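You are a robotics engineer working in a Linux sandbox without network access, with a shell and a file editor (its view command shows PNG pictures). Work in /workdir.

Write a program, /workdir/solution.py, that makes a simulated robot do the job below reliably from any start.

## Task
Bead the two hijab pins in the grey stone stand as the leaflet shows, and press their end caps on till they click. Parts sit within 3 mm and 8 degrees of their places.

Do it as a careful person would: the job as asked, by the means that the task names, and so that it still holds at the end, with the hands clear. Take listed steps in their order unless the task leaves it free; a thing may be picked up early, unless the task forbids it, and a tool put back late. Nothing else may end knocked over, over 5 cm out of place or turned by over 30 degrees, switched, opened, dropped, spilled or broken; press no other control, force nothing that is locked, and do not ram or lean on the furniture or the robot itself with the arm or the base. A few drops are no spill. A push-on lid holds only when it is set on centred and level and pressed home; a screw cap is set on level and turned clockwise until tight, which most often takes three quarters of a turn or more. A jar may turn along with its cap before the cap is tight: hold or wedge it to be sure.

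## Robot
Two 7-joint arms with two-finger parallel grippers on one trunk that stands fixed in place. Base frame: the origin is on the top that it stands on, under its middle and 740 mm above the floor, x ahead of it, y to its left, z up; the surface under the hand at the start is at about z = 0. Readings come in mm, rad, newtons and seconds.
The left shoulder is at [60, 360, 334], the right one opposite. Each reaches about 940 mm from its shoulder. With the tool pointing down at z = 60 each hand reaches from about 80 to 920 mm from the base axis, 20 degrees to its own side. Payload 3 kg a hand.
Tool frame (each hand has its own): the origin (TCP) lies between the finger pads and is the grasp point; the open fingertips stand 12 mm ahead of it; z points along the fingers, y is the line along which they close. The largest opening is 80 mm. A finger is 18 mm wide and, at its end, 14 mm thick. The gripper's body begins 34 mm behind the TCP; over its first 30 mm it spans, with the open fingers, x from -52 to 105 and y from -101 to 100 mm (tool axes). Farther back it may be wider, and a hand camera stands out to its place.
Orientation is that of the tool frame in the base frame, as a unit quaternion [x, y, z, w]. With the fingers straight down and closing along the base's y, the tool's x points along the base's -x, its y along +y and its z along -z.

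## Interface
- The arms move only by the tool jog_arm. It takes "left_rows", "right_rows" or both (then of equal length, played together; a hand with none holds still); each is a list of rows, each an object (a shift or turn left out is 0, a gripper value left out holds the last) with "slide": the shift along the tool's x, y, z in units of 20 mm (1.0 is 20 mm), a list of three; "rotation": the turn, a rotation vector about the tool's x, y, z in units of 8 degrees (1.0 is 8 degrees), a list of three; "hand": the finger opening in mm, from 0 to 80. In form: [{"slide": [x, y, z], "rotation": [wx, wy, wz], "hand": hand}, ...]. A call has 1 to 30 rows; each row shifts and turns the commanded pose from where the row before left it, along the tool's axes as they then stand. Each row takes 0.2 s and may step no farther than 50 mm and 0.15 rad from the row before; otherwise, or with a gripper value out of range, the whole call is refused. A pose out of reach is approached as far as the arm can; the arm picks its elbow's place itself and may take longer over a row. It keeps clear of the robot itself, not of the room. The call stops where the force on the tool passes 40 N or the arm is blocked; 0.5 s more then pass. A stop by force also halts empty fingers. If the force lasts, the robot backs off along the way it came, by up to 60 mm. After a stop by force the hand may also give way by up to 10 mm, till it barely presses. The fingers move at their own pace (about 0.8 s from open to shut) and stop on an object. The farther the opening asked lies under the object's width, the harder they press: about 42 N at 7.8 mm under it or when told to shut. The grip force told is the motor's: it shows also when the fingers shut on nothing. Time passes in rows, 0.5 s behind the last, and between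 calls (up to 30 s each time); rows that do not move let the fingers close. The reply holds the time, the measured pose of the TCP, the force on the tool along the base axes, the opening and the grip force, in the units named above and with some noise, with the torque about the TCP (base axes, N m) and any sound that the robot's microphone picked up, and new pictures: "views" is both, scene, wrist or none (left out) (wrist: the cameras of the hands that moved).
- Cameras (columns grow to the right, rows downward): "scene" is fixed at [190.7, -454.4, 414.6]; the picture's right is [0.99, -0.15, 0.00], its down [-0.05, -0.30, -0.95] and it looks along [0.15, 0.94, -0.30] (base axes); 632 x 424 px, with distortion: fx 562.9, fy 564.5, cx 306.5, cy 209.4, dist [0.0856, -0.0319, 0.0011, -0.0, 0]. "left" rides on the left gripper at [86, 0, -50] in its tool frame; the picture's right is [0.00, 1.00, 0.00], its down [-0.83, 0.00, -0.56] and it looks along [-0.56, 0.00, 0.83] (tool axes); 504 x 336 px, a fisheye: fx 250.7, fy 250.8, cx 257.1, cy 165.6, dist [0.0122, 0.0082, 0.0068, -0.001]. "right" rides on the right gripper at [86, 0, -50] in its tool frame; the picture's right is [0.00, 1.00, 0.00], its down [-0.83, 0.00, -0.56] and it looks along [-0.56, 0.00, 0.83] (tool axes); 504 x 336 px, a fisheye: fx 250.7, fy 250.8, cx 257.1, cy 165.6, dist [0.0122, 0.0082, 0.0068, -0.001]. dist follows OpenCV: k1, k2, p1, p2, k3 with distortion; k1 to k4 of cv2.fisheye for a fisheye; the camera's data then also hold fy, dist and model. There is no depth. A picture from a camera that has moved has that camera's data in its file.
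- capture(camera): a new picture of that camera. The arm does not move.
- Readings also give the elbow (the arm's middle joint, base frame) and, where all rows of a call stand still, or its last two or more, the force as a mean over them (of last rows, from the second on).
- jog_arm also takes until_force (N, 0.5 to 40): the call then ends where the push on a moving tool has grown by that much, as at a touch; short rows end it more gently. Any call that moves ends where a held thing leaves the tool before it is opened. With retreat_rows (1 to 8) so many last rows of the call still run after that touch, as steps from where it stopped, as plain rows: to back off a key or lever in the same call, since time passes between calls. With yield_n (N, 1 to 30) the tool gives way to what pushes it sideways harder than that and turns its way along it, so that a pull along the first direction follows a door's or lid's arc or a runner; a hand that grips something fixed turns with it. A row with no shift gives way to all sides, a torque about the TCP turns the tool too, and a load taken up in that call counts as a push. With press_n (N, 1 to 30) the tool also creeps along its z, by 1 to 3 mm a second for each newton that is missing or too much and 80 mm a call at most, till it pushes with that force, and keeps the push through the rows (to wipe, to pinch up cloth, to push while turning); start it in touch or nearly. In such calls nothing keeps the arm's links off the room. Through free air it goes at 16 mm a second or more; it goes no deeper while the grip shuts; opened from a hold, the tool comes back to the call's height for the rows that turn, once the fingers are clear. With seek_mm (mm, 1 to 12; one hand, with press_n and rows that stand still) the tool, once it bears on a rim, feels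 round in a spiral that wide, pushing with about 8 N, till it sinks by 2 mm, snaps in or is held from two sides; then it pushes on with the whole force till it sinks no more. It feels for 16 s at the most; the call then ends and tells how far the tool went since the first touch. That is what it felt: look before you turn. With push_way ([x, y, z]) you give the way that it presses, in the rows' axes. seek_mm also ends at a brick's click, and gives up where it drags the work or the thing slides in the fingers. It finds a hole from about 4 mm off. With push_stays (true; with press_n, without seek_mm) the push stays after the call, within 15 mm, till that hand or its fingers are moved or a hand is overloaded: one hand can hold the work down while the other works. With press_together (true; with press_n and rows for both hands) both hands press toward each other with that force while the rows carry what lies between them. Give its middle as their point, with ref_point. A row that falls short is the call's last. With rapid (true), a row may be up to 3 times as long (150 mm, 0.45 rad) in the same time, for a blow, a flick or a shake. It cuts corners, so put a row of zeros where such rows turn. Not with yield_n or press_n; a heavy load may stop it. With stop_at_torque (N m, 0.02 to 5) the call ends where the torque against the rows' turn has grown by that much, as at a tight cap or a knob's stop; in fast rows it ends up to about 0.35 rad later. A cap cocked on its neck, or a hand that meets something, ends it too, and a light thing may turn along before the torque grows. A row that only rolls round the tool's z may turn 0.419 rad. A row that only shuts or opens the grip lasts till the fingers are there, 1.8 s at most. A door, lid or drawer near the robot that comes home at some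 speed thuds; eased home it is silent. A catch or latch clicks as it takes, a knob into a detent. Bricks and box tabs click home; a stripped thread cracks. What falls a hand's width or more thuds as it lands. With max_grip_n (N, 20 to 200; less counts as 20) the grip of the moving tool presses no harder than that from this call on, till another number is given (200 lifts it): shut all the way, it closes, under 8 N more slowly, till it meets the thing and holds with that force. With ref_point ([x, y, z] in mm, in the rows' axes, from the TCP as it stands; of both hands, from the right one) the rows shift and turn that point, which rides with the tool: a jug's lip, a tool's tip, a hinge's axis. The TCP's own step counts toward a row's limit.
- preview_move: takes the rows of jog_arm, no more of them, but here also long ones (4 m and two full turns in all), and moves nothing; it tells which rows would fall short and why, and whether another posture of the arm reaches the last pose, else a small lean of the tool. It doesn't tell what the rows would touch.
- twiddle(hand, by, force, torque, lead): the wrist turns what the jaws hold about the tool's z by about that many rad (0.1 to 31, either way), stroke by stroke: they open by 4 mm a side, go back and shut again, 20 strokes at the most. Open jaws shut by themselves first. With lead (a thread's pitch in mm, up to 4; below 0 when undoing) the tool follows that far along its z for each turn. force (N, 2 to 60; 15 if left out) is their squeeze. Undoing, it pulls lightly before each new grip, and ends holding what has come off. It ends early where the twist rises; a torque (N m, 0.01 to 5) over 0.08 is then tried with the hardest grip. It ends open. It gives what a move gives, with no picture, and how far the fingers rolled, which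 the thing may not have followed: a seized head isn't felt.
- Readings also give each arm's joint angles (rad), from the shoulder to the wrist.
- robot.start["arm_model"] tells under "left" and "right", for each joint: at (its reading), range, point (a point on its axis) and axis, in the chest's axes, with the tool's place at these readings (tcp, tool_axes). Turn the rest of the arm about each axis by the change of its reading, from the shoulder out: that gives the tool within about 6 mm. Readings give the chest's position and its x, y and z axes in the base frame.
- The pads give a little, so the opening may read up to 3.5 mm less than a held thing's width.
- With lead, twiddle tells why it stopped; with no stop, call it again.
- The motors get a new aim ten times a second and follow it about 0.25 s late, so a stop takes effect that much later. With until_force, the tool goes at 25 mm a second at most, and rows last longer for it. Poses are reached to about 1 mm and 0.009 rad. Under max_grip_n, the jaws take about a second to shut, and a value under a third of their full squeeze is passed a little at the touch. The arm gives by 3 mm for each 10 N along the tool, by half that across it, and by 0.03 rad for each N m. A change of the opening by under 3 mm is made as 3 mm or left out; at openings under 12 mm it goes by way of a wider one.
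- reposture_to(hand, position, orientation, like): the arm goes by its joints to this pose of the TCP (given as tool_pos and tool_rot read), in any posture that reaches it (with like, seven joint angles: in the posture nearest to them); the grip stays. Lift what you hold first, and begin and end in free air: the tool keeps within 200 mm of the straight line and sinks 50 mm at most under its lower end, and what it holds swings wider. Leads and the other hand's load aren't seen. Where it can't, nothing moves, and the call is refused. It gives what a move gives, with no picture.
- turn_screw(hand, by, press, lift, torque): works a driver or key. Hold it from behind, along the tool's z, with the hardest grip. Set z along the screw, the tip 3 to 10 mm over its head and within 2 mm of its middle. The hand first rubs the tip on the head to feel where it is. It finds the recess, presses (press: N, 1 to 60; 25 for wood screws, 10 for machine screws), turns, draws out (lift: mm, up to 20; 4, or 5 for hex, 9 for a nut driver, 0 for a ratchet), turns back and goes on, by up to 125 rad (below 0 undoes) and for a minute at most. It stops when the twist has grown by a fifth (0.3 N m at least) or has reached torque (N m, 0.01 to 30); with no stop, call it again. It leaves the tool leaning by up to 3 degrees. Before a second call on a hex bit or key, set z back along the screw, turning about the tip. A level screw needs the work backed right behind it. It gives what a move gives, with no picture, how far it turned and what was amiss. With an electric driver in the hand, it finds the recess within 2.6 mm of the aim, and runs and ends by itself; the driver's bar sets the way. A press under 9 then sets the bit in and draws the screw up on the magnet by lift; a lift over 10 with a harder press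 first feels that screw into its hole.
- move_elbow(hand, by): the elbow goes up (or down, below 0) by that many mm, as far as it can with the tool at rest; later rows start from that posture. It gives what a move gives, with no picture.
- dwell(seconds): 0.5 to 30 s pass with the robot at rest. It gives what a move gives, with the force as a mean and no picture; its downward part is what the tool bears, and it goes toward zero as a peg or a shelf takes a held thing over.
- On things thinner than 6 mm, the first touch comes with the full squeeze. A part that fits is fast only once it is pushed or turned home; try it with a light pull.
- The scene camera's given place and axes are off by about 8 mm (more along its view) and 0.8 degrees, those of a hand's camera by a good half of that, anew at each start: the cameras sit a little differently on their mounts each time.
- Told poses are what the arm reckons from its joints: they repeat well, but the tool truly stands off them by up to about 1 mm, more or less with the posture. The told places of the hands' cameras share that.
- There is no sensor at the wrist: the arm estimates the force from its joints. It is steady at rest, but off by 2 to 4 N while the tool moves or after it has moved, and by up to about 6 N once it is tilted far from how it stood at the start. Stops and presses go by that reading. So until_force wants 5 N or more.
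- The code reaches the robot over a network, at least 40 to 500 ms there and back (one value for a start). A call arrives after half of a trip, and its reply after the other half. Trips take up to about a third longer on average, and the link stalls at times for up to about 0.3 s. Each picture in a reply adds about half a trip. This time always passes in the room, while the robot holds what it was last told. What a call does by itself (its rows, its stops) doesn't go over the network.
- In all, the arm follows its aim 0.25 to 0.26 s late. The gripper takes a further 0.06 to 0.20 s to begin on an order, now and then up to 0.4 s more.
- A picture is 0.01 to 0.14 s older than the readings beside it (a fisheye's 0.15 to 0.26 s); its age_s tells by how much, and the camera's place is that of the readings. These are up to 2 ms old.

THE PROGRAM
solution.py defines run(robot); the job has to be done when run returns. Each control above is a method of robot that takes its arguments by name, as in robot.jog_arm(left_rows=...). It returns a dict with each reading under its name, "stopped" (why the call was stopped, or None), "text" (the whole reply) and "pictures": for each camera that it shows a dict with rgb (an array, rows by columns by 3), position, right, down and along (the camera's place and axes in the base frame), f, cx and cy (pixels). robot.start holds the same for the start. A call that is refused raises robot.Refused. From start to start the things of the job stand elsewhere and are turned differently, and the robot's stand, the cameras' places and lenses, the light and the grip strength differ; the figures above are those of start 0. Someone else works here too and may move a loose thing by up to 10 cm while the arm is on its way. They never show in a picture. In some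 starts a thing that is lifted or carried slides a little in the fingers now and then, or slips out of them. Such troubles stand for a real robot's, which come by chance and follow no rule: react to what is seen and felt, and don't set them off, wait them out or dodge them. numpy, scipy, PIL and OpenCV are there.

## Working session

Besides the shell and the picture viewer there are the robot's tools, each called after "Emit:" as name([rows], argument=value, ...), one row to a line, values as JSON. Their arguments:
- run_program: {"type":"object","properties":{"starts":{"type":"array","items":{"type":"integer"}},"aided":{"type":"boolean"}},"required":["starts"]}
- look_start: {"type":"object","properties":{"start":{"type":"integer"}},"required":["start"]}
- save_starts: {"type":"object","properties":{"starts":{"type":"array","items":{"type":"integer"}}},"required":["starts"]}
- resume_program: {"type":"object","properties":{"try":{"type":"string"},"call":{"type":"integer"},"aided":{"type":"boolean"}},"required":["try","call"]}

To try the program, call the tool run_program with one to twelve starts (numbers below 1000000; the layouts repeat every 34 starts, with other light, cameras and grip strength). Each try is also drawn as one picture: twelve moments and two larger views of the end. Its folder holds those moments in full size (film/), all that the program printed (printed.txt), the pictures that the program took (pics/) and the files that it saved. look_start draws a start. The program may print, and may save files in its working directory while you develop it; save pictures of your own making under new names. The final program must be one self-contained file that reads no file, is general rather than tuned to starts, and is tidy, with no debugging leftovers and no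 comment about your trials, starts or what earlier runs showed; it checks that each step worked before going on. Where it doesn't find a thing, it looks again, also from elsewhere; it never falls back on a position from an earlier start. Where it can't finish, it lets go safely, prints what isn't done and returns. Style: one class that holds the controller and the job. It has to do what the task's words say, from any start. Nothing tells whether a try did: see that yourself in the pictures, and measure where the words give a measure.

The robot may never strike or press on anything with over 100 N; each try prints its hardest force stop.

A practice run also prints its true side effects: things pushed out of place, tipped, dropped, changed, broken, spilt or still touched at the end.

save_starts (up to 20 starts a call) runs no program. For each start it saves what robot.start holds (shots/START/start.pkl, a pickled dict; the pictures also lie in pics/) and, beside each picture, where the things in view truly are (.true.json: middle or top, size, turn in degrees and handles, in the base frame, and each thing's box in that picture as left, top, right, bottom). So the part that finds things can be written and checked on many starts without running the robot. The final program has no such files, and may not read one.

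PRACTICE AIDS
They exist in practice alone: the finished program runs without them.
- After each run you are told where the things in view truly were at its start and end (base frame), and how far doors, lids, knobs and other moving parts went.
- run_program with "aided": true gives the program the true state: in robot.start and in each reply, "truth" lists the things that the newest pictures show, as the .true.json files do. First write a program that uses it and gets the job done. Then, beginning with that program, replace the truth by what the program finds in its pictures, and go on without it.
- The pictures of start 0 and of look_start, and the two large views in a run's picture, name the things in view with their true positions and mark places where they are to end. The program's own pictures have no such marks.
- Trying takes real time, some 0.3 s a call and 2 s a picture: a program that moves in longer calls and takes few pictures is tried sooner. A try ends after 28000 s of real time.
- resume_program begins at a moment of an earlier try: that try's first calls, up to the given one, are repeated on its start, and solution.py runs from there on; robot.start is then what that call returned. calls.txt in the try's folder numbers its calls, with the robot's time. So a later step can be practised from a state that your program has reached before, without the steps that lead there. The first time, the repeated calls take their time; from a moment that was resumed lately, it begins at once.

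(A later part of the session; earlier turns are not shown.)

View /workdir/out/m1.png

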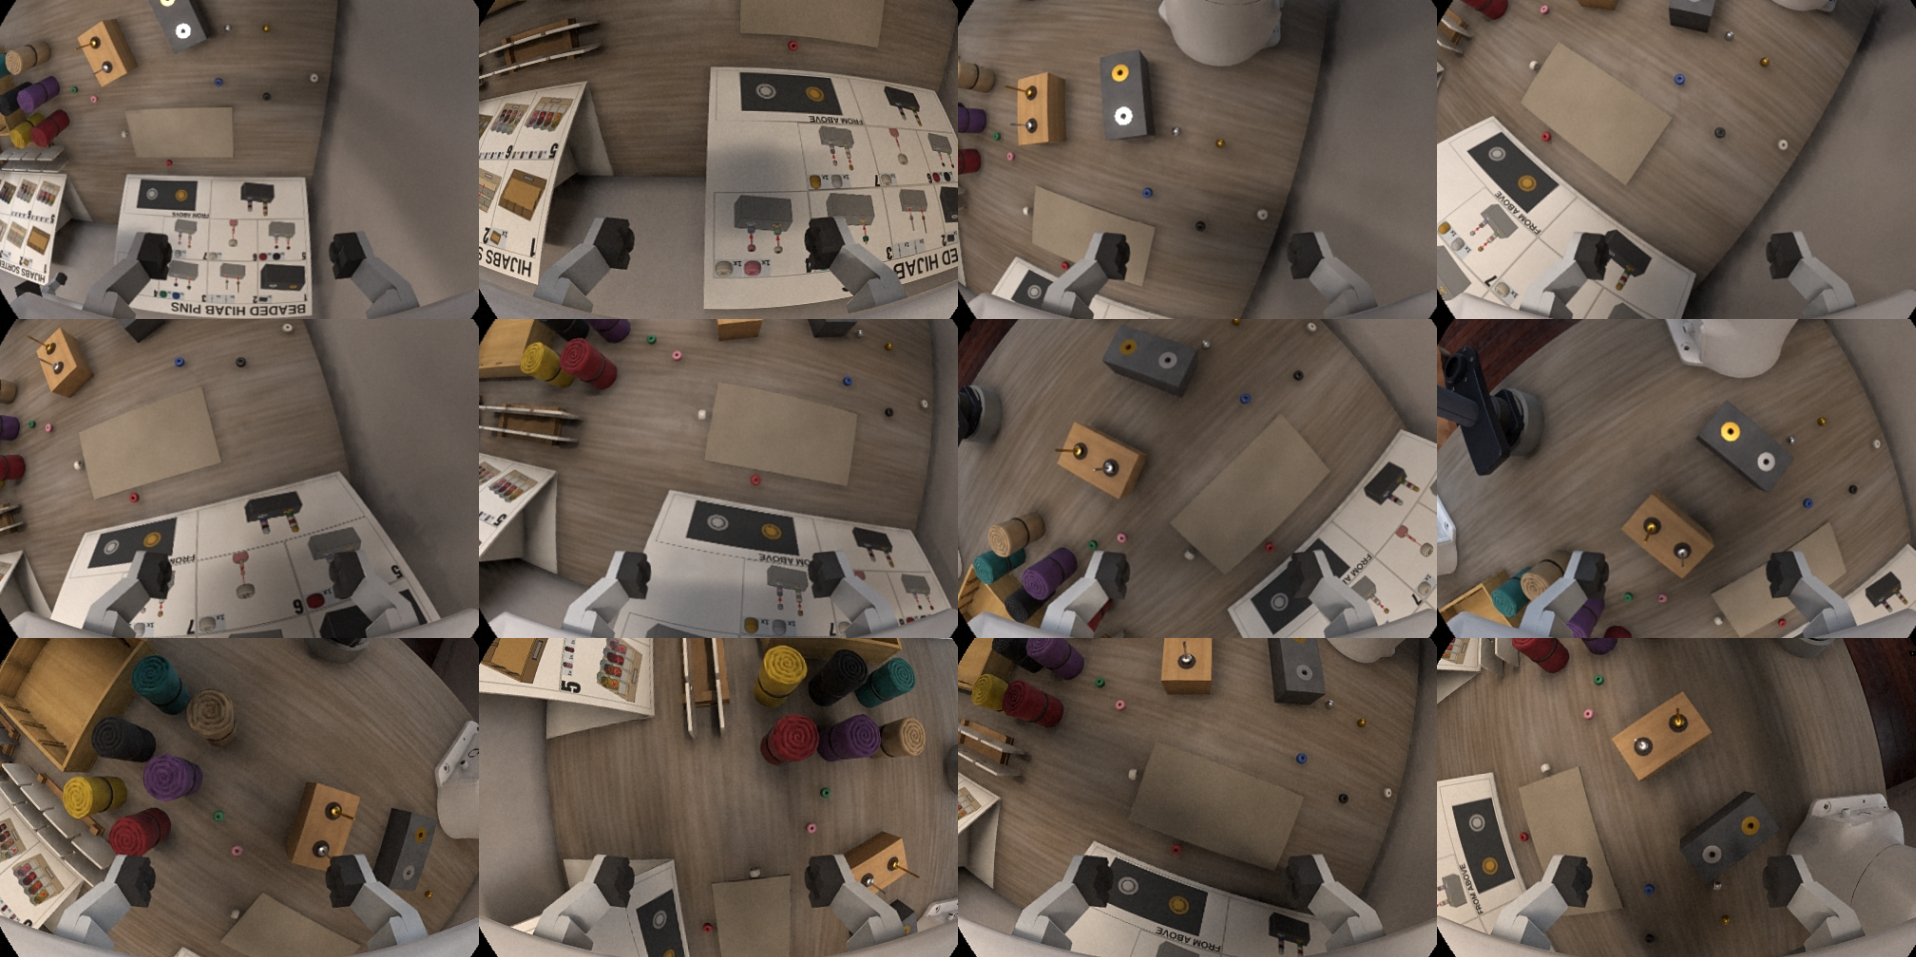

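Emit:
run_program(starts=[102,104,105,106,107,108,109,110,111,112,113,114], aided=true)

```text
start 102: the program ran to its end; ended at 26 s after 22 calls; force stops 0; side effects: none; picture: runs/010_start102/film.png
truly, at the start (base frame, mm): pin stand middle [347.0, 565.0, 26.0], turned -4.0 degrees; hijab pin middle [233.0, 190.0, 55.0], turned -65.0 degrees; bead middle [541.0, 291.0, 5.0], turned 4.0 degrees; bead middle [546.0, 408.0, 5.0], turned -148.0 degrees; bead middle [399.0, 415.0, 10.0], turned -40.0 degrees; bead middle [561.0, 345.0, 5.0], turned -156.0 degrees; hijab pin middle [276.0, 210.0, 50.0], turned -65.0 degrees; bead middle [545.0, 480.0, 5.0], turned -164.0 degrees; bead middle [484.0, 326.0, 10.0], turned 94.0 degrees; bead middle [359.0, 336.0, 8.0], turned -108.0 degrees; end cap middle [193.0, 514.0, 7.0], turned 74.0 degrees; end cap middle [307.0, 371.0, 7.0], turned 167.0 degrees; rolled hijab middle [437.0, -30.0, 46.0], turned 44.0 degrees; rolled hijab middle [437.0, 50.0, 46.0], turned -115.0 degrees; bead board middle [422.0, 339.0, 3.0], turned -77.0 degrees; rolled hijab middle [357.0, -30.0, 46.0], turned -23.0 degrees
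truly, at the end (base frame, mm): pin stand middle [347.0, 565.0, 26.0], turned -4.0 degrees; hijab pin middle [233.0, 190.0, 55.0], turned -65.0 degrees; bead middle [541.0, 291.0, 5.0], turned 4.0 degrees; bead middle [546.0, 408.0, 5.0], turned -148.0 degrees; bead middle [399.0, 415.0, 10.0], turned -40.0 degrees; bead middle [561.0, 345.0, 5.0], turned -156.0 degrees; hijab pin middle [276.0, 210.0, 50.0], turned -65.0 degrees; bead middle [545.0, 480.0, 5.0], turned -164.0 degrees; bead middle [484.0, 326.0, 10.0], turned 94.0 degrees; bead middle [359.0, 336.0, 8.0], turned -108.0 degrees; end cap middle [193.0, 514.0, 7.0], turned 74.0 degrees; end cap middle [307.0, 371.0, 7.0], turned 167.0 degrees; wooden block middle [254.0, 200.0, 25.0], turned 25.0 degrees; rolled hijab middle [277.0, 50.0, 46.0], turned 111.0 degrees; rolled hijab middle [357.0, 50.0, 46.0], turned 178.0 degrees; bead board middle [422.0, 339.0, 3.0], turned -77.0 degrees
repo left [-0.6  0.5  0.4] [-0.06 -0.63 -0.02  2.14 -0.01  1.98  0.01] [-0.066, -0.63, -0.019, 2.138, -0.007, 1.981, 0.007] 15.8 None

start 104: the program ran to its end; ended at 25 s after 22 calls; force stops 0; side effects: none; picture: runs/010_start104/film.png
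truly, at the start (base frame, mm): pin stand middle [238.0, 266.0, 26.0], turned -78.0 degrees; hijab pin middle [254.0, 131.0, 55.0], turned -65.0 degrees; bead middle [418.0, 401.0, 5.0], turned -48.0 degrees; bead middle [509.0, 310.0, 10.0], turned -152.0 degrees; bead middle [527.0, 382.0, 10.0], turned 157.0 degrees; bead middle [512.0, 484.0, 5.0], turned -56.0 degrees; hijab pin middle [298.0, 151.0, 50.0], turned -65.0 degrees; bead middle [312.0, 382.0, 5.0], turned 172.0 degrees; bead middle [388.0, 513.0, 5.0], turned -61.0 degrees; bead middle [392.0, 276.0, 5.0], turned -172.0 degrees; end cap middle [343.0, 341.0, 7.0], turned -74.0 degrees; end cap middle [330.0, 468.0, 7.0], turned -103.0 degrees; leaflet middle [677.0, 251.0, 133.0], turned -85.0 degrees; rolled hijab middle [437.0, 0.0, 46.0], turned -115.0 degrees; rolled hijab middle [437.0, -80.0, 46.0], turned 44.0 degrees; rolled hijab middle [357.0, 0.0, 46.0], turned 178.0 degrees
truly, at the end (base frame, mm): pin stand middle [238.0, 266.0, 26.0], turned -78.0 degrees; hijab pin middle [254.0, 131.0, 55.0], turned -65.0 degrees; bead middle [418.0, 401.0, 5.0], turned -48.0 degrees; bead middle [509.0, 310.0, 10.0], turned -152.0 degrees; bead middle [527.0, 382.0, 10.0], turned 157.0 degrees; bead middle [512.0, 484.0, 5.0], turned -56.0 degrees; hijab pin middle [298.0, 151.0, 50.0], turned -65.0 degrees; bead middle [312.0, 382.0, 5.0], turned 172.0 degrees; bead middle [388.0, 513.0, 5.0], turned -61.0 degrees; bead middle [392.0, 276.0, 5.0], turned -172.0 degrees; end cap middle [343.0, 341.0, 7.0], turned -74.0 degrees; end cap middle [330.0, 468.0, 7.0], turned -103.0 degrees; wooden block middle [276.0, 141.0, 25.0], turned 25.0 degrees; rolled hijab middle [277.0, 0.0, 46.0],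 turned 111.0 degrees; rolled hijab middle [357.0, 0.0, 46.0], turned 178.0 degrees; bead board middle [487.0, 290.0, 3.0], turned -90.0 degrees
repo left [-0.1  0.1  0. ] [-0.06 -0.63 -0.02  2.14 -0.01  1.98  0.01] [-0.07, -0.63, -0.014, 2.138, -0.007, 1.981, 0.009] 15.9 None

start 105: the program ran to its end; ended at 27 s after 22 calls; force stops 0; side effects: none; picture: runs/010_start105/film.png
truly, at the start (base frame, mm): pin stand middle [244.0, 347.0, 26.0], turned -27.0 degrees; hijab pin middle [249.0, 190.0, 55.0], turned -98.0 degrees; bead middle [278.0, 74.0, 5.0], turned 124.0 degrees; bead middle [448.0, 67.0, 5.0], turned 119.0 degrees; bead middle [462.0, 371.0, 10.0], turned 134.0 degrees; bead middle [510.0, 132.0, 5.0], turned -60.0 degrees; hijab pin middle [296.0, 184.0, 50.0], turned -98.0 degrees; bead middle [396.0, 204.0, 10.0], turned -85.0 degrees; bead middle [475.0, 267.0, 10.0], turned 112.0 degrees; bead middle [421.0, 434.0, 5.0], turned -173.0 degrees; end cap middle [279.0, 470.0, 7.0], turned 108.0 degrees; end cap middle [336.0, 463.0, 7.0], turned -66.0 degrees; leaflet middle [643.0, 276.0, 133.0], turned -89.0 degrees; rolled hijab middle [387.0, -50.0, 46.0], turned -115.0 degrees; long divider middle [494.0, -195.0, 35.0], turned -90.0 degrees; rolled hijab middle [387.0, -130.0, 46.0], turned 44.0 degrees
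truly, at the end (base frame, mm): pin stand middle [244.0, 347.0, 26.0], turned -27.0 degrees; hijab pin middle [249.0, 190.0, 55.0], turned -98.0 degrees; bead middle [278.0, 74.0, 5.0], turned 124.0 degrees; bead middle [448.0, 67.0, 5.0], turned 119.0 degrees; bead middle [462.0, 371.0, 10.0], turned 134.0 degrees; bead middle [510.0, 132.0, 5.0], turned -60.0 degrees; hijab pin middle [296.0, 184.0, 50.0], turned -98.0 degrees; bead middle [396.0, 204.0, 10.0], turned -85.0 degrees; bead middle [475.0, 267.0, 10.0], turned 112.0 degrees; bead middle [421.0, 434.0, 5.0], turned -173.0 degrees; end cap middle [279.0, 470.0, 7.0], turned 108.0 degrees; end cap middle [336.0, 463.0, 7.0], turned -66.0 degrees; wooden block middle [273.0, 187.0, 25.0], turned -8.0 degrees; bead board middle [439.0, 257.0, 3.0], turned -77.0 degrees; rolled hijab middle [227.0, -50.0, 46.0], turned 111.0 degrees; rolled hijab middle [307.0, -50.0, 46.0], turned 178.0 degrees
repo left [-0.2 -0.2  0.1] [-0.06 -0.63 -0.02  2.14 -0.01  1.98  0.01] [-0.075, -0.63, -0.012, 2.136, -0.002, 1.981, 0.005] 17.2 None

start 106: the program ran to its end; ended at 24 s after 22 calls; force stops 0; side effects: none; picture: runs/010_start106/film.png
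truly, at the start (base frame, mm): pin stand middle [232.0, 305.0, 26.0], turned -162.0 degrees; hijab pin middle [318.0, 205.0, 55.0], turned -84.0 degrees; bead middle [402.0, 307.0, 5.0], turned 43.0 degrees; bead middle [324.0, 520.0, 5.0], turned -133.0 degrees; bead middle [546.0, 145.0, 5.0], turned -153.0 degrees; bead middle [462.0, 145.0, 5.0], turned 23.0 degrees; hijab pin middle [366.0, 210.0, 50.0], turned -84.0 degrees; bead middle [509.0, 206.0, 10.0], turned -99.0 degrees; bead middle [366.0, 477.0, 5.0], turned -35.0 degrees; bead middle [558.0, 463.0, 5.0], turned 130.0 degrees; end cap middle [178.0, 407.0, 7.0], turned -100.0 degrees; end cap middle [338.0, 359.0, 7.0], turned -135.0 degrees; rolled hijab middle [437.0, 0.0, 46.0], turned -115.0 degrees; rolled hijab middle [437.0, -80.0, 46.0], turned 44.0 degrees; long divider middle [544.0, -145.0, 35.0], turned -90.0 degrees; long divider middle [509.0, -145.0, 35.0], turned -90.0 degrees
truly, at the end (base frame, mm): pin stand middle [232.0, 305.0, 26.0], turned -162.0 degrees; hijab pin middle [318.0, 205.0, 55.0], turned -84.0 degrees; bead middle [402.0, 307.0, 5.0], turned 43.0 degrees; bead middle [324.0, 520.0, 5.0], turned -133.0 degrees; bead middle [546.0, 145.0, 5.0], turned -153.0 degrees; bead middle [462.0, 145.0, 5.0], turned 23.0 degrees; hijab pin middle [366.0, 210.0, 50.0], turned -84.0 degrees; bead middle [509.0, 206.0, 10.0], turned -99.0 degrees; bead middle [366.0, 477.0, 5.0], turned -35.0 degrees; bead middle [558.0, 463.0, 5.0], turned 130.0 degrees; end cap middle [178.0, 407.0, 7.0], turned -100.0 degrees; end cap middle [338.0, 359.0, 7.0], turned -135.0 degrees; wooden block middle [342.0, 208.0, 25.0], turned 6.0 degrees; rolled hijab middle [277.0, 0.0, 46.0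], turned 111.0 degrees; rolled hijab middle [357.0, 0.0, 46.0], turned 178.0 degrees; bead board middle [487.0, 290.0, 3.0], turned -90.0 degrees
repo left [-0.5  0.2 -0.2] [-0.06 -0.63 -0.02  2.14 -0.01  1.98  0.01] [-0.065, -0.628, -0.019, 2.136, -0.005, 1.983, 0.007] 15.4 None

start 107: the program ran to its end; ended at 34 s after 22 calls; force stops 0; side effects: none; picture: runs/010_start107/film.png
truly, at the start (base frame, mm): pin stand middle [262.0, 346.0, 26.0], turned 167.0 degrees; hijab pin middle [318.0, 160.0, 55.0], turned -80.0 degrees; bead middle [540.0, 454.0, 5.0], turned -34.0 degrees; bead middle [381.0, 318.0, 5.0], turned 6.0 degrees; bead middle [343.0, 98.0, 5.0], turned -22.0 degrees; bead middle [481.0, 277.0, 10.0], turned 178.0 degrees; hijab pin middle [365.0, 168.0, 50.0], turned -80.0 degrees; bead middle [241.0, 145.0, 5.0], turned 113.0 degrees; bead middle [262.0, 242.0, 5.0], turned -102.0 degrees; bead middle [522.0, 136.0, 5.0], turned 92.0 degrees; end cap middle [205.0, 484.0, 7.0], turned -17.0 degrees; end cap middle [389.0, 239.0, 7.0], turned 65.0 degrees; rolled hijab middle [437.0, 0.0, 46.0], turned -115.0 degrees; rolled hijab middle [437.0, -80.0, 46.0], turned 44.0 degrees; rolled hijab middle [357.0, 0.0, 46.0], turned 178.0 degrees; long divider middle [544.0, -145.0, 35.0], turned -90.0 degrees
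truly, at the end (base frame, mm): pin stand middle [262.0, 346.0, 26.0], turned 167.0 degrees; hijab pin middle [318.0, 160.0, 55.0], turned -80.0 degrees; bead middle [540.0, 454.0, 5.0], turned -34.0 degrees; bead middle [381.0, 318.0, 5.0], turned 6.0 degrees; bead middle [343.0, 98.0, 5.0], turned -22.0 degrees; bead middle [481.0, 277.0, 10.0], turned 178.0 degrees; hijab pin middle [365.0, 168.0, 50.0], turned -80.0 degrees; bead middle [241.0, 145.0, 5.0], turned 113.0 degrees; bead middle [262.0, 242.0, 5.0], turned -102.0 degrees; bead middle [522.0, 136.0, 5.0], turned 92.0 degrees; end cap middle [205.0, 484.0, 7.0], turned -17.0 degrees; end cap middle [389.0, 239.0, 7.0], turned 65.0 degrees; wooden block middle [341.0, 164.0, 25.0], turned 10.0 degrees; rolled hijab middle [277.0, 0.0, 46.0], turned 111.0 degrees; rolled hijab middle [357.0, 0.0, 46.0], turned 178.0 degrees; bead board middle [487.0, 290.0, 3.0], turned -90.0 degrees
repo left [-0.4  0.1 -0.1] [-0.06 -0.63 -0.02  2.14 -0.01  1.98  0.01] [-0.063, -0.634, -0.019, 2.14, -0.007, 1.977, 0.007] 21.1 None

start 108: the program ran to its end; ended at 32 s after 22 calls; force stops 0; side effects: none; picture: runs/010_start108/film.png
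truly, at the start (base frame, mm): pin stand middle [225.0, 424.0, 26.0], turned 128.0 degrees; hijab pin middle [265.0, 274.0, 55.0], turned -113.0 degrees; bead middle [465.0, 366.0, 10.0], turned 97.0 degrees; bead middle [502.0, 295.0, 10.0], turned 59.0 degrees; bead middle [450.0, 567.0, 5.0], turned 106.0 degrees; bead middle [322.0, 343.0, 5.0], turned 96.0 degrees; hijab pin middle [309.0, 256.0, 50.0], turned -113.0 degrees; bead middle [411.0, 192.0, 5.0], turned 24.0 degrees; bead middle [503.0, 429.0, 10.0], turned -138.0 degrees; bead middle [224.0, 569.0, 5.0], turned -100.0 degrees; end cap middle [315.0, 441.0, 7.0], turned 113.0 degrees; end cap middle [396.0, 476.0, 7.0], turned -63.0 degrees; rolled hijab middle [437.0, 20.0, 46.0], turned 44.0 degrees; rolled hijab middle [437.0, 100.0, 46.0], turned -115.0 degrees; long divider middle [544.0, -45.0, 35.0], turned -90.0 degrees; long divider middle [509.0, -45.0, 35.0], turned -90.0 degrees
truly, at the end (base frame, mm): pin stand middle [225.0, 424.0, 26.0], turned 128.0 degrees; hijab pin middle [265.0, 274.0, 55.0], turned -113.0 degrees; bead middle [465.0, 366.0, 10.0], turned 97.0 degrees; bead middle [502.0, 295.0, 10.0], turned 59.0 degrees; bead middle [450.0, 567.0, 5.0], turned 106.0 degrees; bead middle [322.0, 343.0, 5.0], turned 96.0 degrees; hijab pin middle [309.0, 256.0, 50.0], turned -113.0 degrees; bead middle [411.0, 192.0, 5.0], turned 24.0 degrees; bead middle [503.0, 429.0, 10.0], turned -138.0 degrees; bead middle [224.0, 569.0, 5.0], turned -100.0 degrees; end cap middle [315.0, 441.0, 7.0], turned 113.0 degrees; end cap middle [396.0, 476.0, 7.0], turned -63.0 degrees; wooden block middle [287.0, 265.0, 25.0], turned -23.0 degrees; rolled hijab middle [277.0, 100.0,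 46.0], turned 111.0 degrees; rolled hijab middle [357.0, 100.0, 46.0], turned 178.0 degrees; rolled hijab middle [277.0, 20.0, 46.0], turned -90.0 degrees
repo left [ 0.   0.6 -0.5] [-0.06 -0.63 -0.02  2.14 -0.01  1.98  0.01] [-0.068, -0.627, -0.017, 2.136, -0.003, 1.983, 0.005] 20.2 None

start 109: the program ran to its end; ended at 29 s after 22 calls; force stops 0; side effects: none; picture: runs/010_start109/film.png
truly, at the start (base frame, mm): pin stand middle [435.0, 461.0, 26.0], turned -177.0 degrees; hijab pin middle [263.0, 205.0, 55.0], turned -78.0 degrees; bead middle [542.0, 262.0, 10.0], turned -45.0 degrees; bead middle [448.0, 193.0, 10.0], turned 105.0 degrees; bead middle [305.0, 345.0, 5.0], turned 52.0 degrees; bead middle [389.0, 366.0, 5.0], turned 140.0 degrees; hijab pin middle [310.0, 215.0, 50.0], turned -78.0 degrees; bead middle [499.0, 110.0, 5.0], turned 59.0 degrees; bead middle [155.0, 259.0, 5.0], turned -31.0 degrees; bead middle [505.0, 270.0, 10.0], turned 88.0 degrees; end cap middle [156.0, 431.0, 7.0], turned -58.0 degrees; end cap middle [380.0, 299.0, 7.0], turned 20.0 degrees; rolled hijab middle [437.0, 0.0, 46.0], turned -115.0 degrees; rolled hijab middle [437.0, -80.0, 46.0], turned 44.0 degrees; rolled hijab middle [357.0, 0.0, 46.0], turned 178.0 degrees; long divider middle [544.0, -145.0, 35.0], turned -90.0 degrees
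truly, at the end (base frame, mm): pin stand middle [435.0, 461.0, 26.0], turned -177.0 degrees; hijab pin middle [263.0, 205.0, 55.0], turned -78.0 degrees; bead middle [542.0, 262.0, 10.0], turned -45.0 degrees; bead middle [448.0, 193.0, 10.0], turned 105.0 degrees; bead middle [305.0, 345.0, 5.0], turned 52.0 degrees; bead middle [389.0, 366.0, 5.0], turned 140.0 degrees; hijab pin middle [310.0, 215.0, 50.0], turned -78.0 degrees; bead middle [499.0, 110.0, 5.0], turned 59.0 degrees; bead middle [155.0, 259.0, 5.0], turned -31.0 degrees; bead middle [505.0, 270.0, 10.0], turned 88.0 degrees; end cap middle [156.0, 431.0, 7.0], turned -58.0 degrees; end cap middle [380.0, 299.0, 7.0], turned 20.0 degrees; wooden block middle [287.0, 210.0, 25.0], turned 12.0 degrees; rolled hijab middle [277.0, 0.0, 46.0], turned 111.0 degrees; rolled hijab middle [357.0, 0.0, 46.0], turned 178.0 degrees; bead board middle [487.0, 290.0, 3.0], turned -90.0 degrees
repo left [-0.1  0.2  0.3] [-0.06 -0.63 -0.02  2.14 -0.01  1.98  0.01] [-0.08, -0.628, -0.007, 2.136, -0.003, 1.981, 0.0] 18.0 None

start 110: the program ran to its end; ended at 27 s after 22 calls; force stops 0; side effects: none; picture: runs/010_start110/film.png
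truly, at the start (base frame, mm): pin stand middle [214.0, 334.0, 26.0], turned -76.0 degrees; hijab pin middle [204.0, 215.0, 55.0], turned -108.0 degrees; bead middle [275.0, 420.0, 5.0], turned -96.0 degrees; bead middle [212.0, 105.0, 5.0], turned 100.0 degrees; bead middle [525.0, 247.0, 10.0], turned -108.0 degrees; bead middle [542.0, 122.0, 5.0], turned 136.0 degrees; hijab pin middle [249.0, 200.0, 50.0], turned -108.0 degrees; bead middle [314.0, 340.0, 5.0], turned -139.0 degrees; bead middle [538.0, 181.0, 10.0], turned -81.0 degrees; bead middle [397.0, 423.0, 5.0], turned -81.0 degrees; end cap middle [214.0, 458.0, 7.0], turned 105.0 degrees; end cap middle [442.0, 390.0, 7.0], turned 178.0 degrees; rolled hijab middle [437.0, 0.0, 46.0], turned -115.0 degrees; rolled hijab middle [437.0, -80.0, 46.0], turned 44.0 degrees; rolled hijab middle [357.0, 0.0, 46.0], turned 178.0 degrees; rolled hijab middle [357.0, -80.0, 46.0], turned -23.0 degrees
truly, at the end (base frame, mm): pin stand middle [214.0, 334.0, 26.0], turned -76.0 degrees; hijab pin middle [204.0, 215.0, 55.0], turned -108.0 degrees; bead middle [275.0, 420.0, 5.0], turned -96.0 degrees; bead middle [212.0, 105.0, 5.0], turned 100.0 degrees; bead middle [525.0, 247.0, 10.0], turned -108.0 degrees; bead middle [542.0, 122.0, 5.0], turned 136.0 degrees; hijab pin middle [249.0, 200.0, 50.0], turned -108.0 degrees; bead middle [314.0, 340.0, 5.0], turned -139.0 degrees; bead middle [538.0, 181.0, 10.0], turned -81.0 degrees; bead middle [397.0, 423.0, 5.0], turned -81.0 degrees; end cap middle [214.0, 458.0, 7.0], turned 105.0 degrees; end cap middle [442.0, 390.0, 7.0], turned 178.0 degrees; wooden block middle [226.0, 208.0, 25.0], turned -18.0 degrees; rolled hijab middle [277.0, 0.0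, 46.0], turned 111.0 degrees; rolled hijab middle [357.0, 0.0, 46.0], turned 178.0 degrees; bead board middle [507.0, 277.0, 3.0], turned -89.0 degrees
repo left [-0.1  0.7 -0.2] [-0.06 -0.63 -0.02  2.14 -0.01  1.98  0.01] [-0.07, -0.63, -0.019, 2.138, -0.002, 1.979, 0.005] 16.6 None

start 111: the program ran to its end; ended at 27 s after 22 calls; force stops 0; side effects: none; picture: runs/010_start111/film.png
truly, at the start (base frame, mm): pin stand middle [70.0, 147.0, 26.0], turned -117.0 degrees; hijab pin middle [246.0, 90.0, 55.0], turned -84.0 degrees; bead middle [465.0, 397.0, 5.0], turned 31.0 degrees; bead middle [199.0, 277.0, 5.0], turned -31.0 degrees; bead middle [332.0, 290.0, 5.0], turned -154.0 degrees; bead middle [518.0, 233.0, 5.0], turned -159.0 degrees; hijab pin middle [293.0, 95.0, 50.0], turned -84.0 degrees; bead middle [263.0, 277.0, 5.0], turned 63.0 degrees; bead middle [415.0, 57.0, 5.0], turned 62.0 degrees; bead middle [264.0, 195.0, 5.0], turned 131.0 degrees; end cap middle [316.0, 408.0, 7.0], turned 27.0 degrees; end cap middle [234.0, 326.0, 7.0], turned -55.0 degrees; leaflet middle [641.0, 270.0, 133.0], turned -90.0 degrees; bead board middle [437.0, 240.0, 3.0], turned -90.0 degrees; rolled hijab middle [387.0, -50.0, 46.0], turned -115.0 degrees; rolled hijab middle [387.0, -130.0, 46.0], turned 44.0 degrees
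truly, at the end (base frame, mm): pin stand middle [70.0, 147.0, 26.0], turned -117.0 degrees; hijab pin middle [246.0, 90.0, 55.0], turned -84.0 degrees; bead middle [465.0, 397.0, 5.0], turned 31.0 degrees; bead middle [199.0, 277.0, 5.0], turned -31.0 degrees; bead middle [332.0, 290.0, 5.0], turned -154.0 degrees; bead middle [518.0, 233.0, 5.0], turned -159.0 degrees; hijab pin middle [293.0, 95.0, 50.0], turned -84.0 degrees; bead middle [263.0, 277.0, 5.0], turned 63.0 degrees; bead middle [415.0, 57.0, 5.0], turned 62.0 degrees; bead middle [264.0, 195.0, 5.0], turned 131.0 degrees; end cap middle [316.0, 408.0, 7.0], turned 27.0 degrees; end cap middle [234.0, 326.0, 7.0], turned -55.0 degrees; wooden block middle [269.0, 93.0, 25.0], turned 6.0 degrees; bead board middle [437.0, 240.0, 3.0], turned -90.0 degrees; rolled hijab middle [227.0, -50.0, 46.0], turned 111.0 degrees; rolled hijab middle [307.0, -50.0, 46.0], turned 178.0 degrees
repo left [0.  0.5 0. ] [-0.06 -0.63 -0.02  2.14 -0.01  1.98  0.01] [-0.061, -0.628, -0.021, 2.136, -0.007, 1.981, 0.01] 16.8 None

start 112: the program ran to its end; ended at 29 s after 22 calls; force stops 0; side effects: none; picture: runs/010_start112/film.png
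truly, at the start (base frame, mm): pin stand middle [294.0, 292.0, 26.0], turned 164.0 degrees; hijab pin middle [292.0, 133.0, 55.0], turned -71.0 degrees; bead middle [380.0, 345.0, 5.0], turned 16.0 degrees; bead middle [473.0, 156.0, 5.0], turned 73.0 degrees; bead middle [508.0, 209.0, 10.0], turned -165.0 degrees; bead middle [426.0, 482.0, 5.0], turned 15.0 degrees; hijab pin middle [338.0, 149.0, 50.0], turned -71.0 degrees; bead middle [388.0, 226.0, 5.0], turned -127.0 degrees; bead middle [416.0, 433.0, 5.0], turned 13.0 degrees; bead middle [349.0, 459.0, 5.0], turned 27.0 degrees; end cap middle [209.0, 356.0, 7.0], turned 154.0 degrees; end cap middle [472.0, 459.0, 7.0], turned -176.0 degrees; leaflet middle [685.0, 274.0, 133.0], turned -91.0 degrees; rolled hijab middle [437.0, 0.0, 46.0], turned -115.0 degrees; rolled hijab middle [437.0, -80.0, 46.0], turned 44.0 degrees; long divider middle [544.0, -145.0, 35.0], turned -90.0 degrees
truly, at the end (base frame, mm): pin stand middle [294.0, 292.0, 26.0], turned 164.0 degrees; hijab pin middle [292.0, 133.0, 55.0], turned -71.0 degrees; bead middle [380.0, 345.0, 5.0], turned 16.0 degrees; bead middle [473.0, 156.0, 5.0], turned 73.0 degrees; bead middle [508.0, 209.0, 10.0], turned -165.0 degrees; bead middle [426.0, 482.0, 5.0], turned 15.0 degrees; hijab pin middle [338.0, 149.0, 50.0], turned -71.0 degrees; bead middle [388.0, 226.0, 5.0], turned -127.0 degrees; bead middle [416.0, 433.0, 5.0], turned 13.0 degrees; bead middle [349.0, 459.0, 5.0], turned 27.0 degrees; end cap middle [209.0, 356.0, 7.0], turned 154.0 degrees; end cap middle [472.0, 459.0, 7.0], turned -176.0 degrees; wooden block middle [315.0, 141.0, 25.0], turned 19.0 degrees; rolled hijab middle [277.0, 0.0, 46.0], turned 111.0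 degrees; rolled hijab middle [357.0, 0.0, 46.0], turned 178.0 degrees; bead board middle [487.0, 290.0, 3.0], turned -90.0 degrees
repo left [-0.2  0.3  0.3] [-0.06 -0.63 -0.02  2.14 -0.01  1.98  0.01] [-0.068, -0.628, -0.016, 2.136, -0.005, 1.983, 0.007] 18.4 None

start 113: the program ran to its end; ended at 25 s after 22 calls; force stops 0; side effects: none; picture: runs/010_start113/film.png
truly, at the start (base frame, mm): pin stand middle [307.0, 361.0, 26.0], turned 180.0 degrees; hijab pin middle [213.0, 283.0, 55.0], turned -100.0 degrees; bead middle [354.0, 520.0, 5.0], turned 147.0 degrees; bead middle [437.0, 315.0, 10.0], turned 95.0 degrees; bead middle [371.0, 442.0, 5.0], turned 127.0 degrees; bead middle [513.0, 186.0, 5.0], turned 100.0 degrees; hijab pin middle [260.0, 275.0, 50.0], turned -100.0 degrees; bead middle [430.0, 554.0, 5.0], turned 50.0 degrees; bead middle [497.0, 299.0, 10.0], turned 61.0 degrees; bead middle [313.0, 457.0, 5.0], turned 133.0 degrees; end cap middle [126.0, 445.0, 7.0], turned 174.0 degrees; end cap middle [374.0, 483.0, 7.0], turned 178.0 degrees; long divider middle [544.0, -45.0, 35.0], turned -90.0 degrees; long divider middle [509.0, -45.0, 35.0], turned -90.0 degrees; rolled hijab middle [437.0, 20.0, 46.0], turned 44.0 degrees; rolled hijab middle [437.0, 100.0, 46.0], turned -115.0 degrees
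truly, at the end (base frame, mm): pin stand middle [307.0, 361.0, 26.0], turned 180.0 degrees; hijab pin middle [213.0, 283.0, 55.0], turned -100.0 degrees; bead middle [354.0, 520.0, 5.0], turned 147.0 degrees; bead middle [437.0, 315.0, 10.0], turned 95.0 degrees; bead middle [371.0, 442.0, 5.0], turned 127.0 degrees; bead middle [513.0, 186.0, 5.0], turned 100.0 degrees; hijab pin middle [260.0, 275.0, 50.0], turned -100.0 degrees; bead middle [430.0, 554.0, 5.0], turned 50.0 degrees; bead middle [313.0, 457.0, 5.0], turned 133.0 degrees; end cap middle [126.0, 445.0, 7.0], turned 174.0 degrees; end cap middle [374.0, 483.0, 7.0], turned 178.0 degrees; wooden block middle [237.0, 279.0, 25.0], turned -10.0 degrees; rolled hijab middle [277.0, 100.0, 46.0], turned 111.0 degrees; rolled hijab middle [357.0, 100.0, 46.0], turned 178.0 degrees; rolled hijab middle [277.0, 20.0, 46.0], turned -90.0 degrees; rolled hijab middle [437.0, 100.0, 46.0], turned -115.0 degrees
repo left [0.1 0.1 0. ] [-0.06 -0.63 -0.02  2.14 -0.01  1.98  0.01] [-0.065, -0.628, -0.019, 2.136, -0.007, 1.981, 0.01] 15.4 None

start 114: the program ran to its end; ended at 30 s after 22 calls; force stops 0; side effects: none; picture: runs/010_start114/film.png
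truly, at the start (base frame, mm): pin stand middle [267.0, 425.0, 26.0], turned 33.0 degrees; hijab pin middle [332.0, 308.0, 55.0], turned -85.0 degrees; bead middle [491.0, 448.0, 10.0], turned 102.0 degrees; bead middle [407.0, 165.0, 5.0], turned -46.0 degrees; bead middle [487.0, 199.0, 5.0], turned -172.0 degrees; bead middle [474.0, 263.0, 10.0], turned 74.0 degrees; hijab pin middle [380.0, 312.0, 50.0], turned -85.0 degrees; bead middle [442.0, 440.0, 10.0], turned 106.0 degrees; bead middle [525.0, 422.0, 10.0], turned -31.0 degrees; bead middle [526.0, 529.0, 5.0], turned 141.0 degrees; end cap middle [463.0, 546.0, 7.0], turned -143.0 degrees; end cap middle [390.0, 562.0, 7.0], turned -121.0 degrees; rolled hijab middle [437.0, 50.0, 46.0], turned -115.0 degrees; rolled hijab middle [437.0, -30.0, 46.0], turned 44.0 degrees; long divider middle [544.0, -95.0, 35.0], turned -90.0 degrees; long divider middle [509.0, -95.0, 35.0], turned -90.0 degrees
truly, at the end (base frame, mm): pin stand middle [267.0, 425.0, 26.0], turned 33.0 degrees; hijab pin middle [332.0, 308.0, 55.0], turned -85.0 degrees; bead middle [491.0, 448.0, 10.0], turned 102.0 degrees; bead middle [407.0, 165.0, 5.0], turned -46.0 degrees; bead middle [487.0, 199.0, 5.0], turned -172.0 degrees; bead middle [474.0, 263.0, 10.0], turned 74.0 degrees; hijab pin middle [380.0, 312.0, 50.0], turned -85.0 degrees; bead middle [442.0, 440.0, 10.0], turned 106.0 degrees; bead middle [525.0, 422.0, 10.0], turned -31.0 degrees; bead middle [526.0, 529.0, 5.0], turned 141.0 degrees; end cap middle [463.0, 546.0, 7.0], turned -143.0 degrees; end cap middle [390.0, 562.0, 7.0], turned -121.0 degrees; wooden block middle [356.0, 310.0, 25.0], turned 5.0 degrees; rolled hijab middle [277.0, 50.0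, 46.0], turned 111.0 degrees; rolled hijab middle [357.0, 50.0, 46.0], turned 178.0 degrees; rolled hijab middle [437.0, 50.0, 46.0], turned -115.0 degrees
repo left [0.  0.5 0.2] [-0.06 -0.63 -0.02  2.14 -0.01  1.98  0.01] [-0.065, -0.63, -0.019, 2.136, -0.005, 1.979, 0.009] 18.5 None
```

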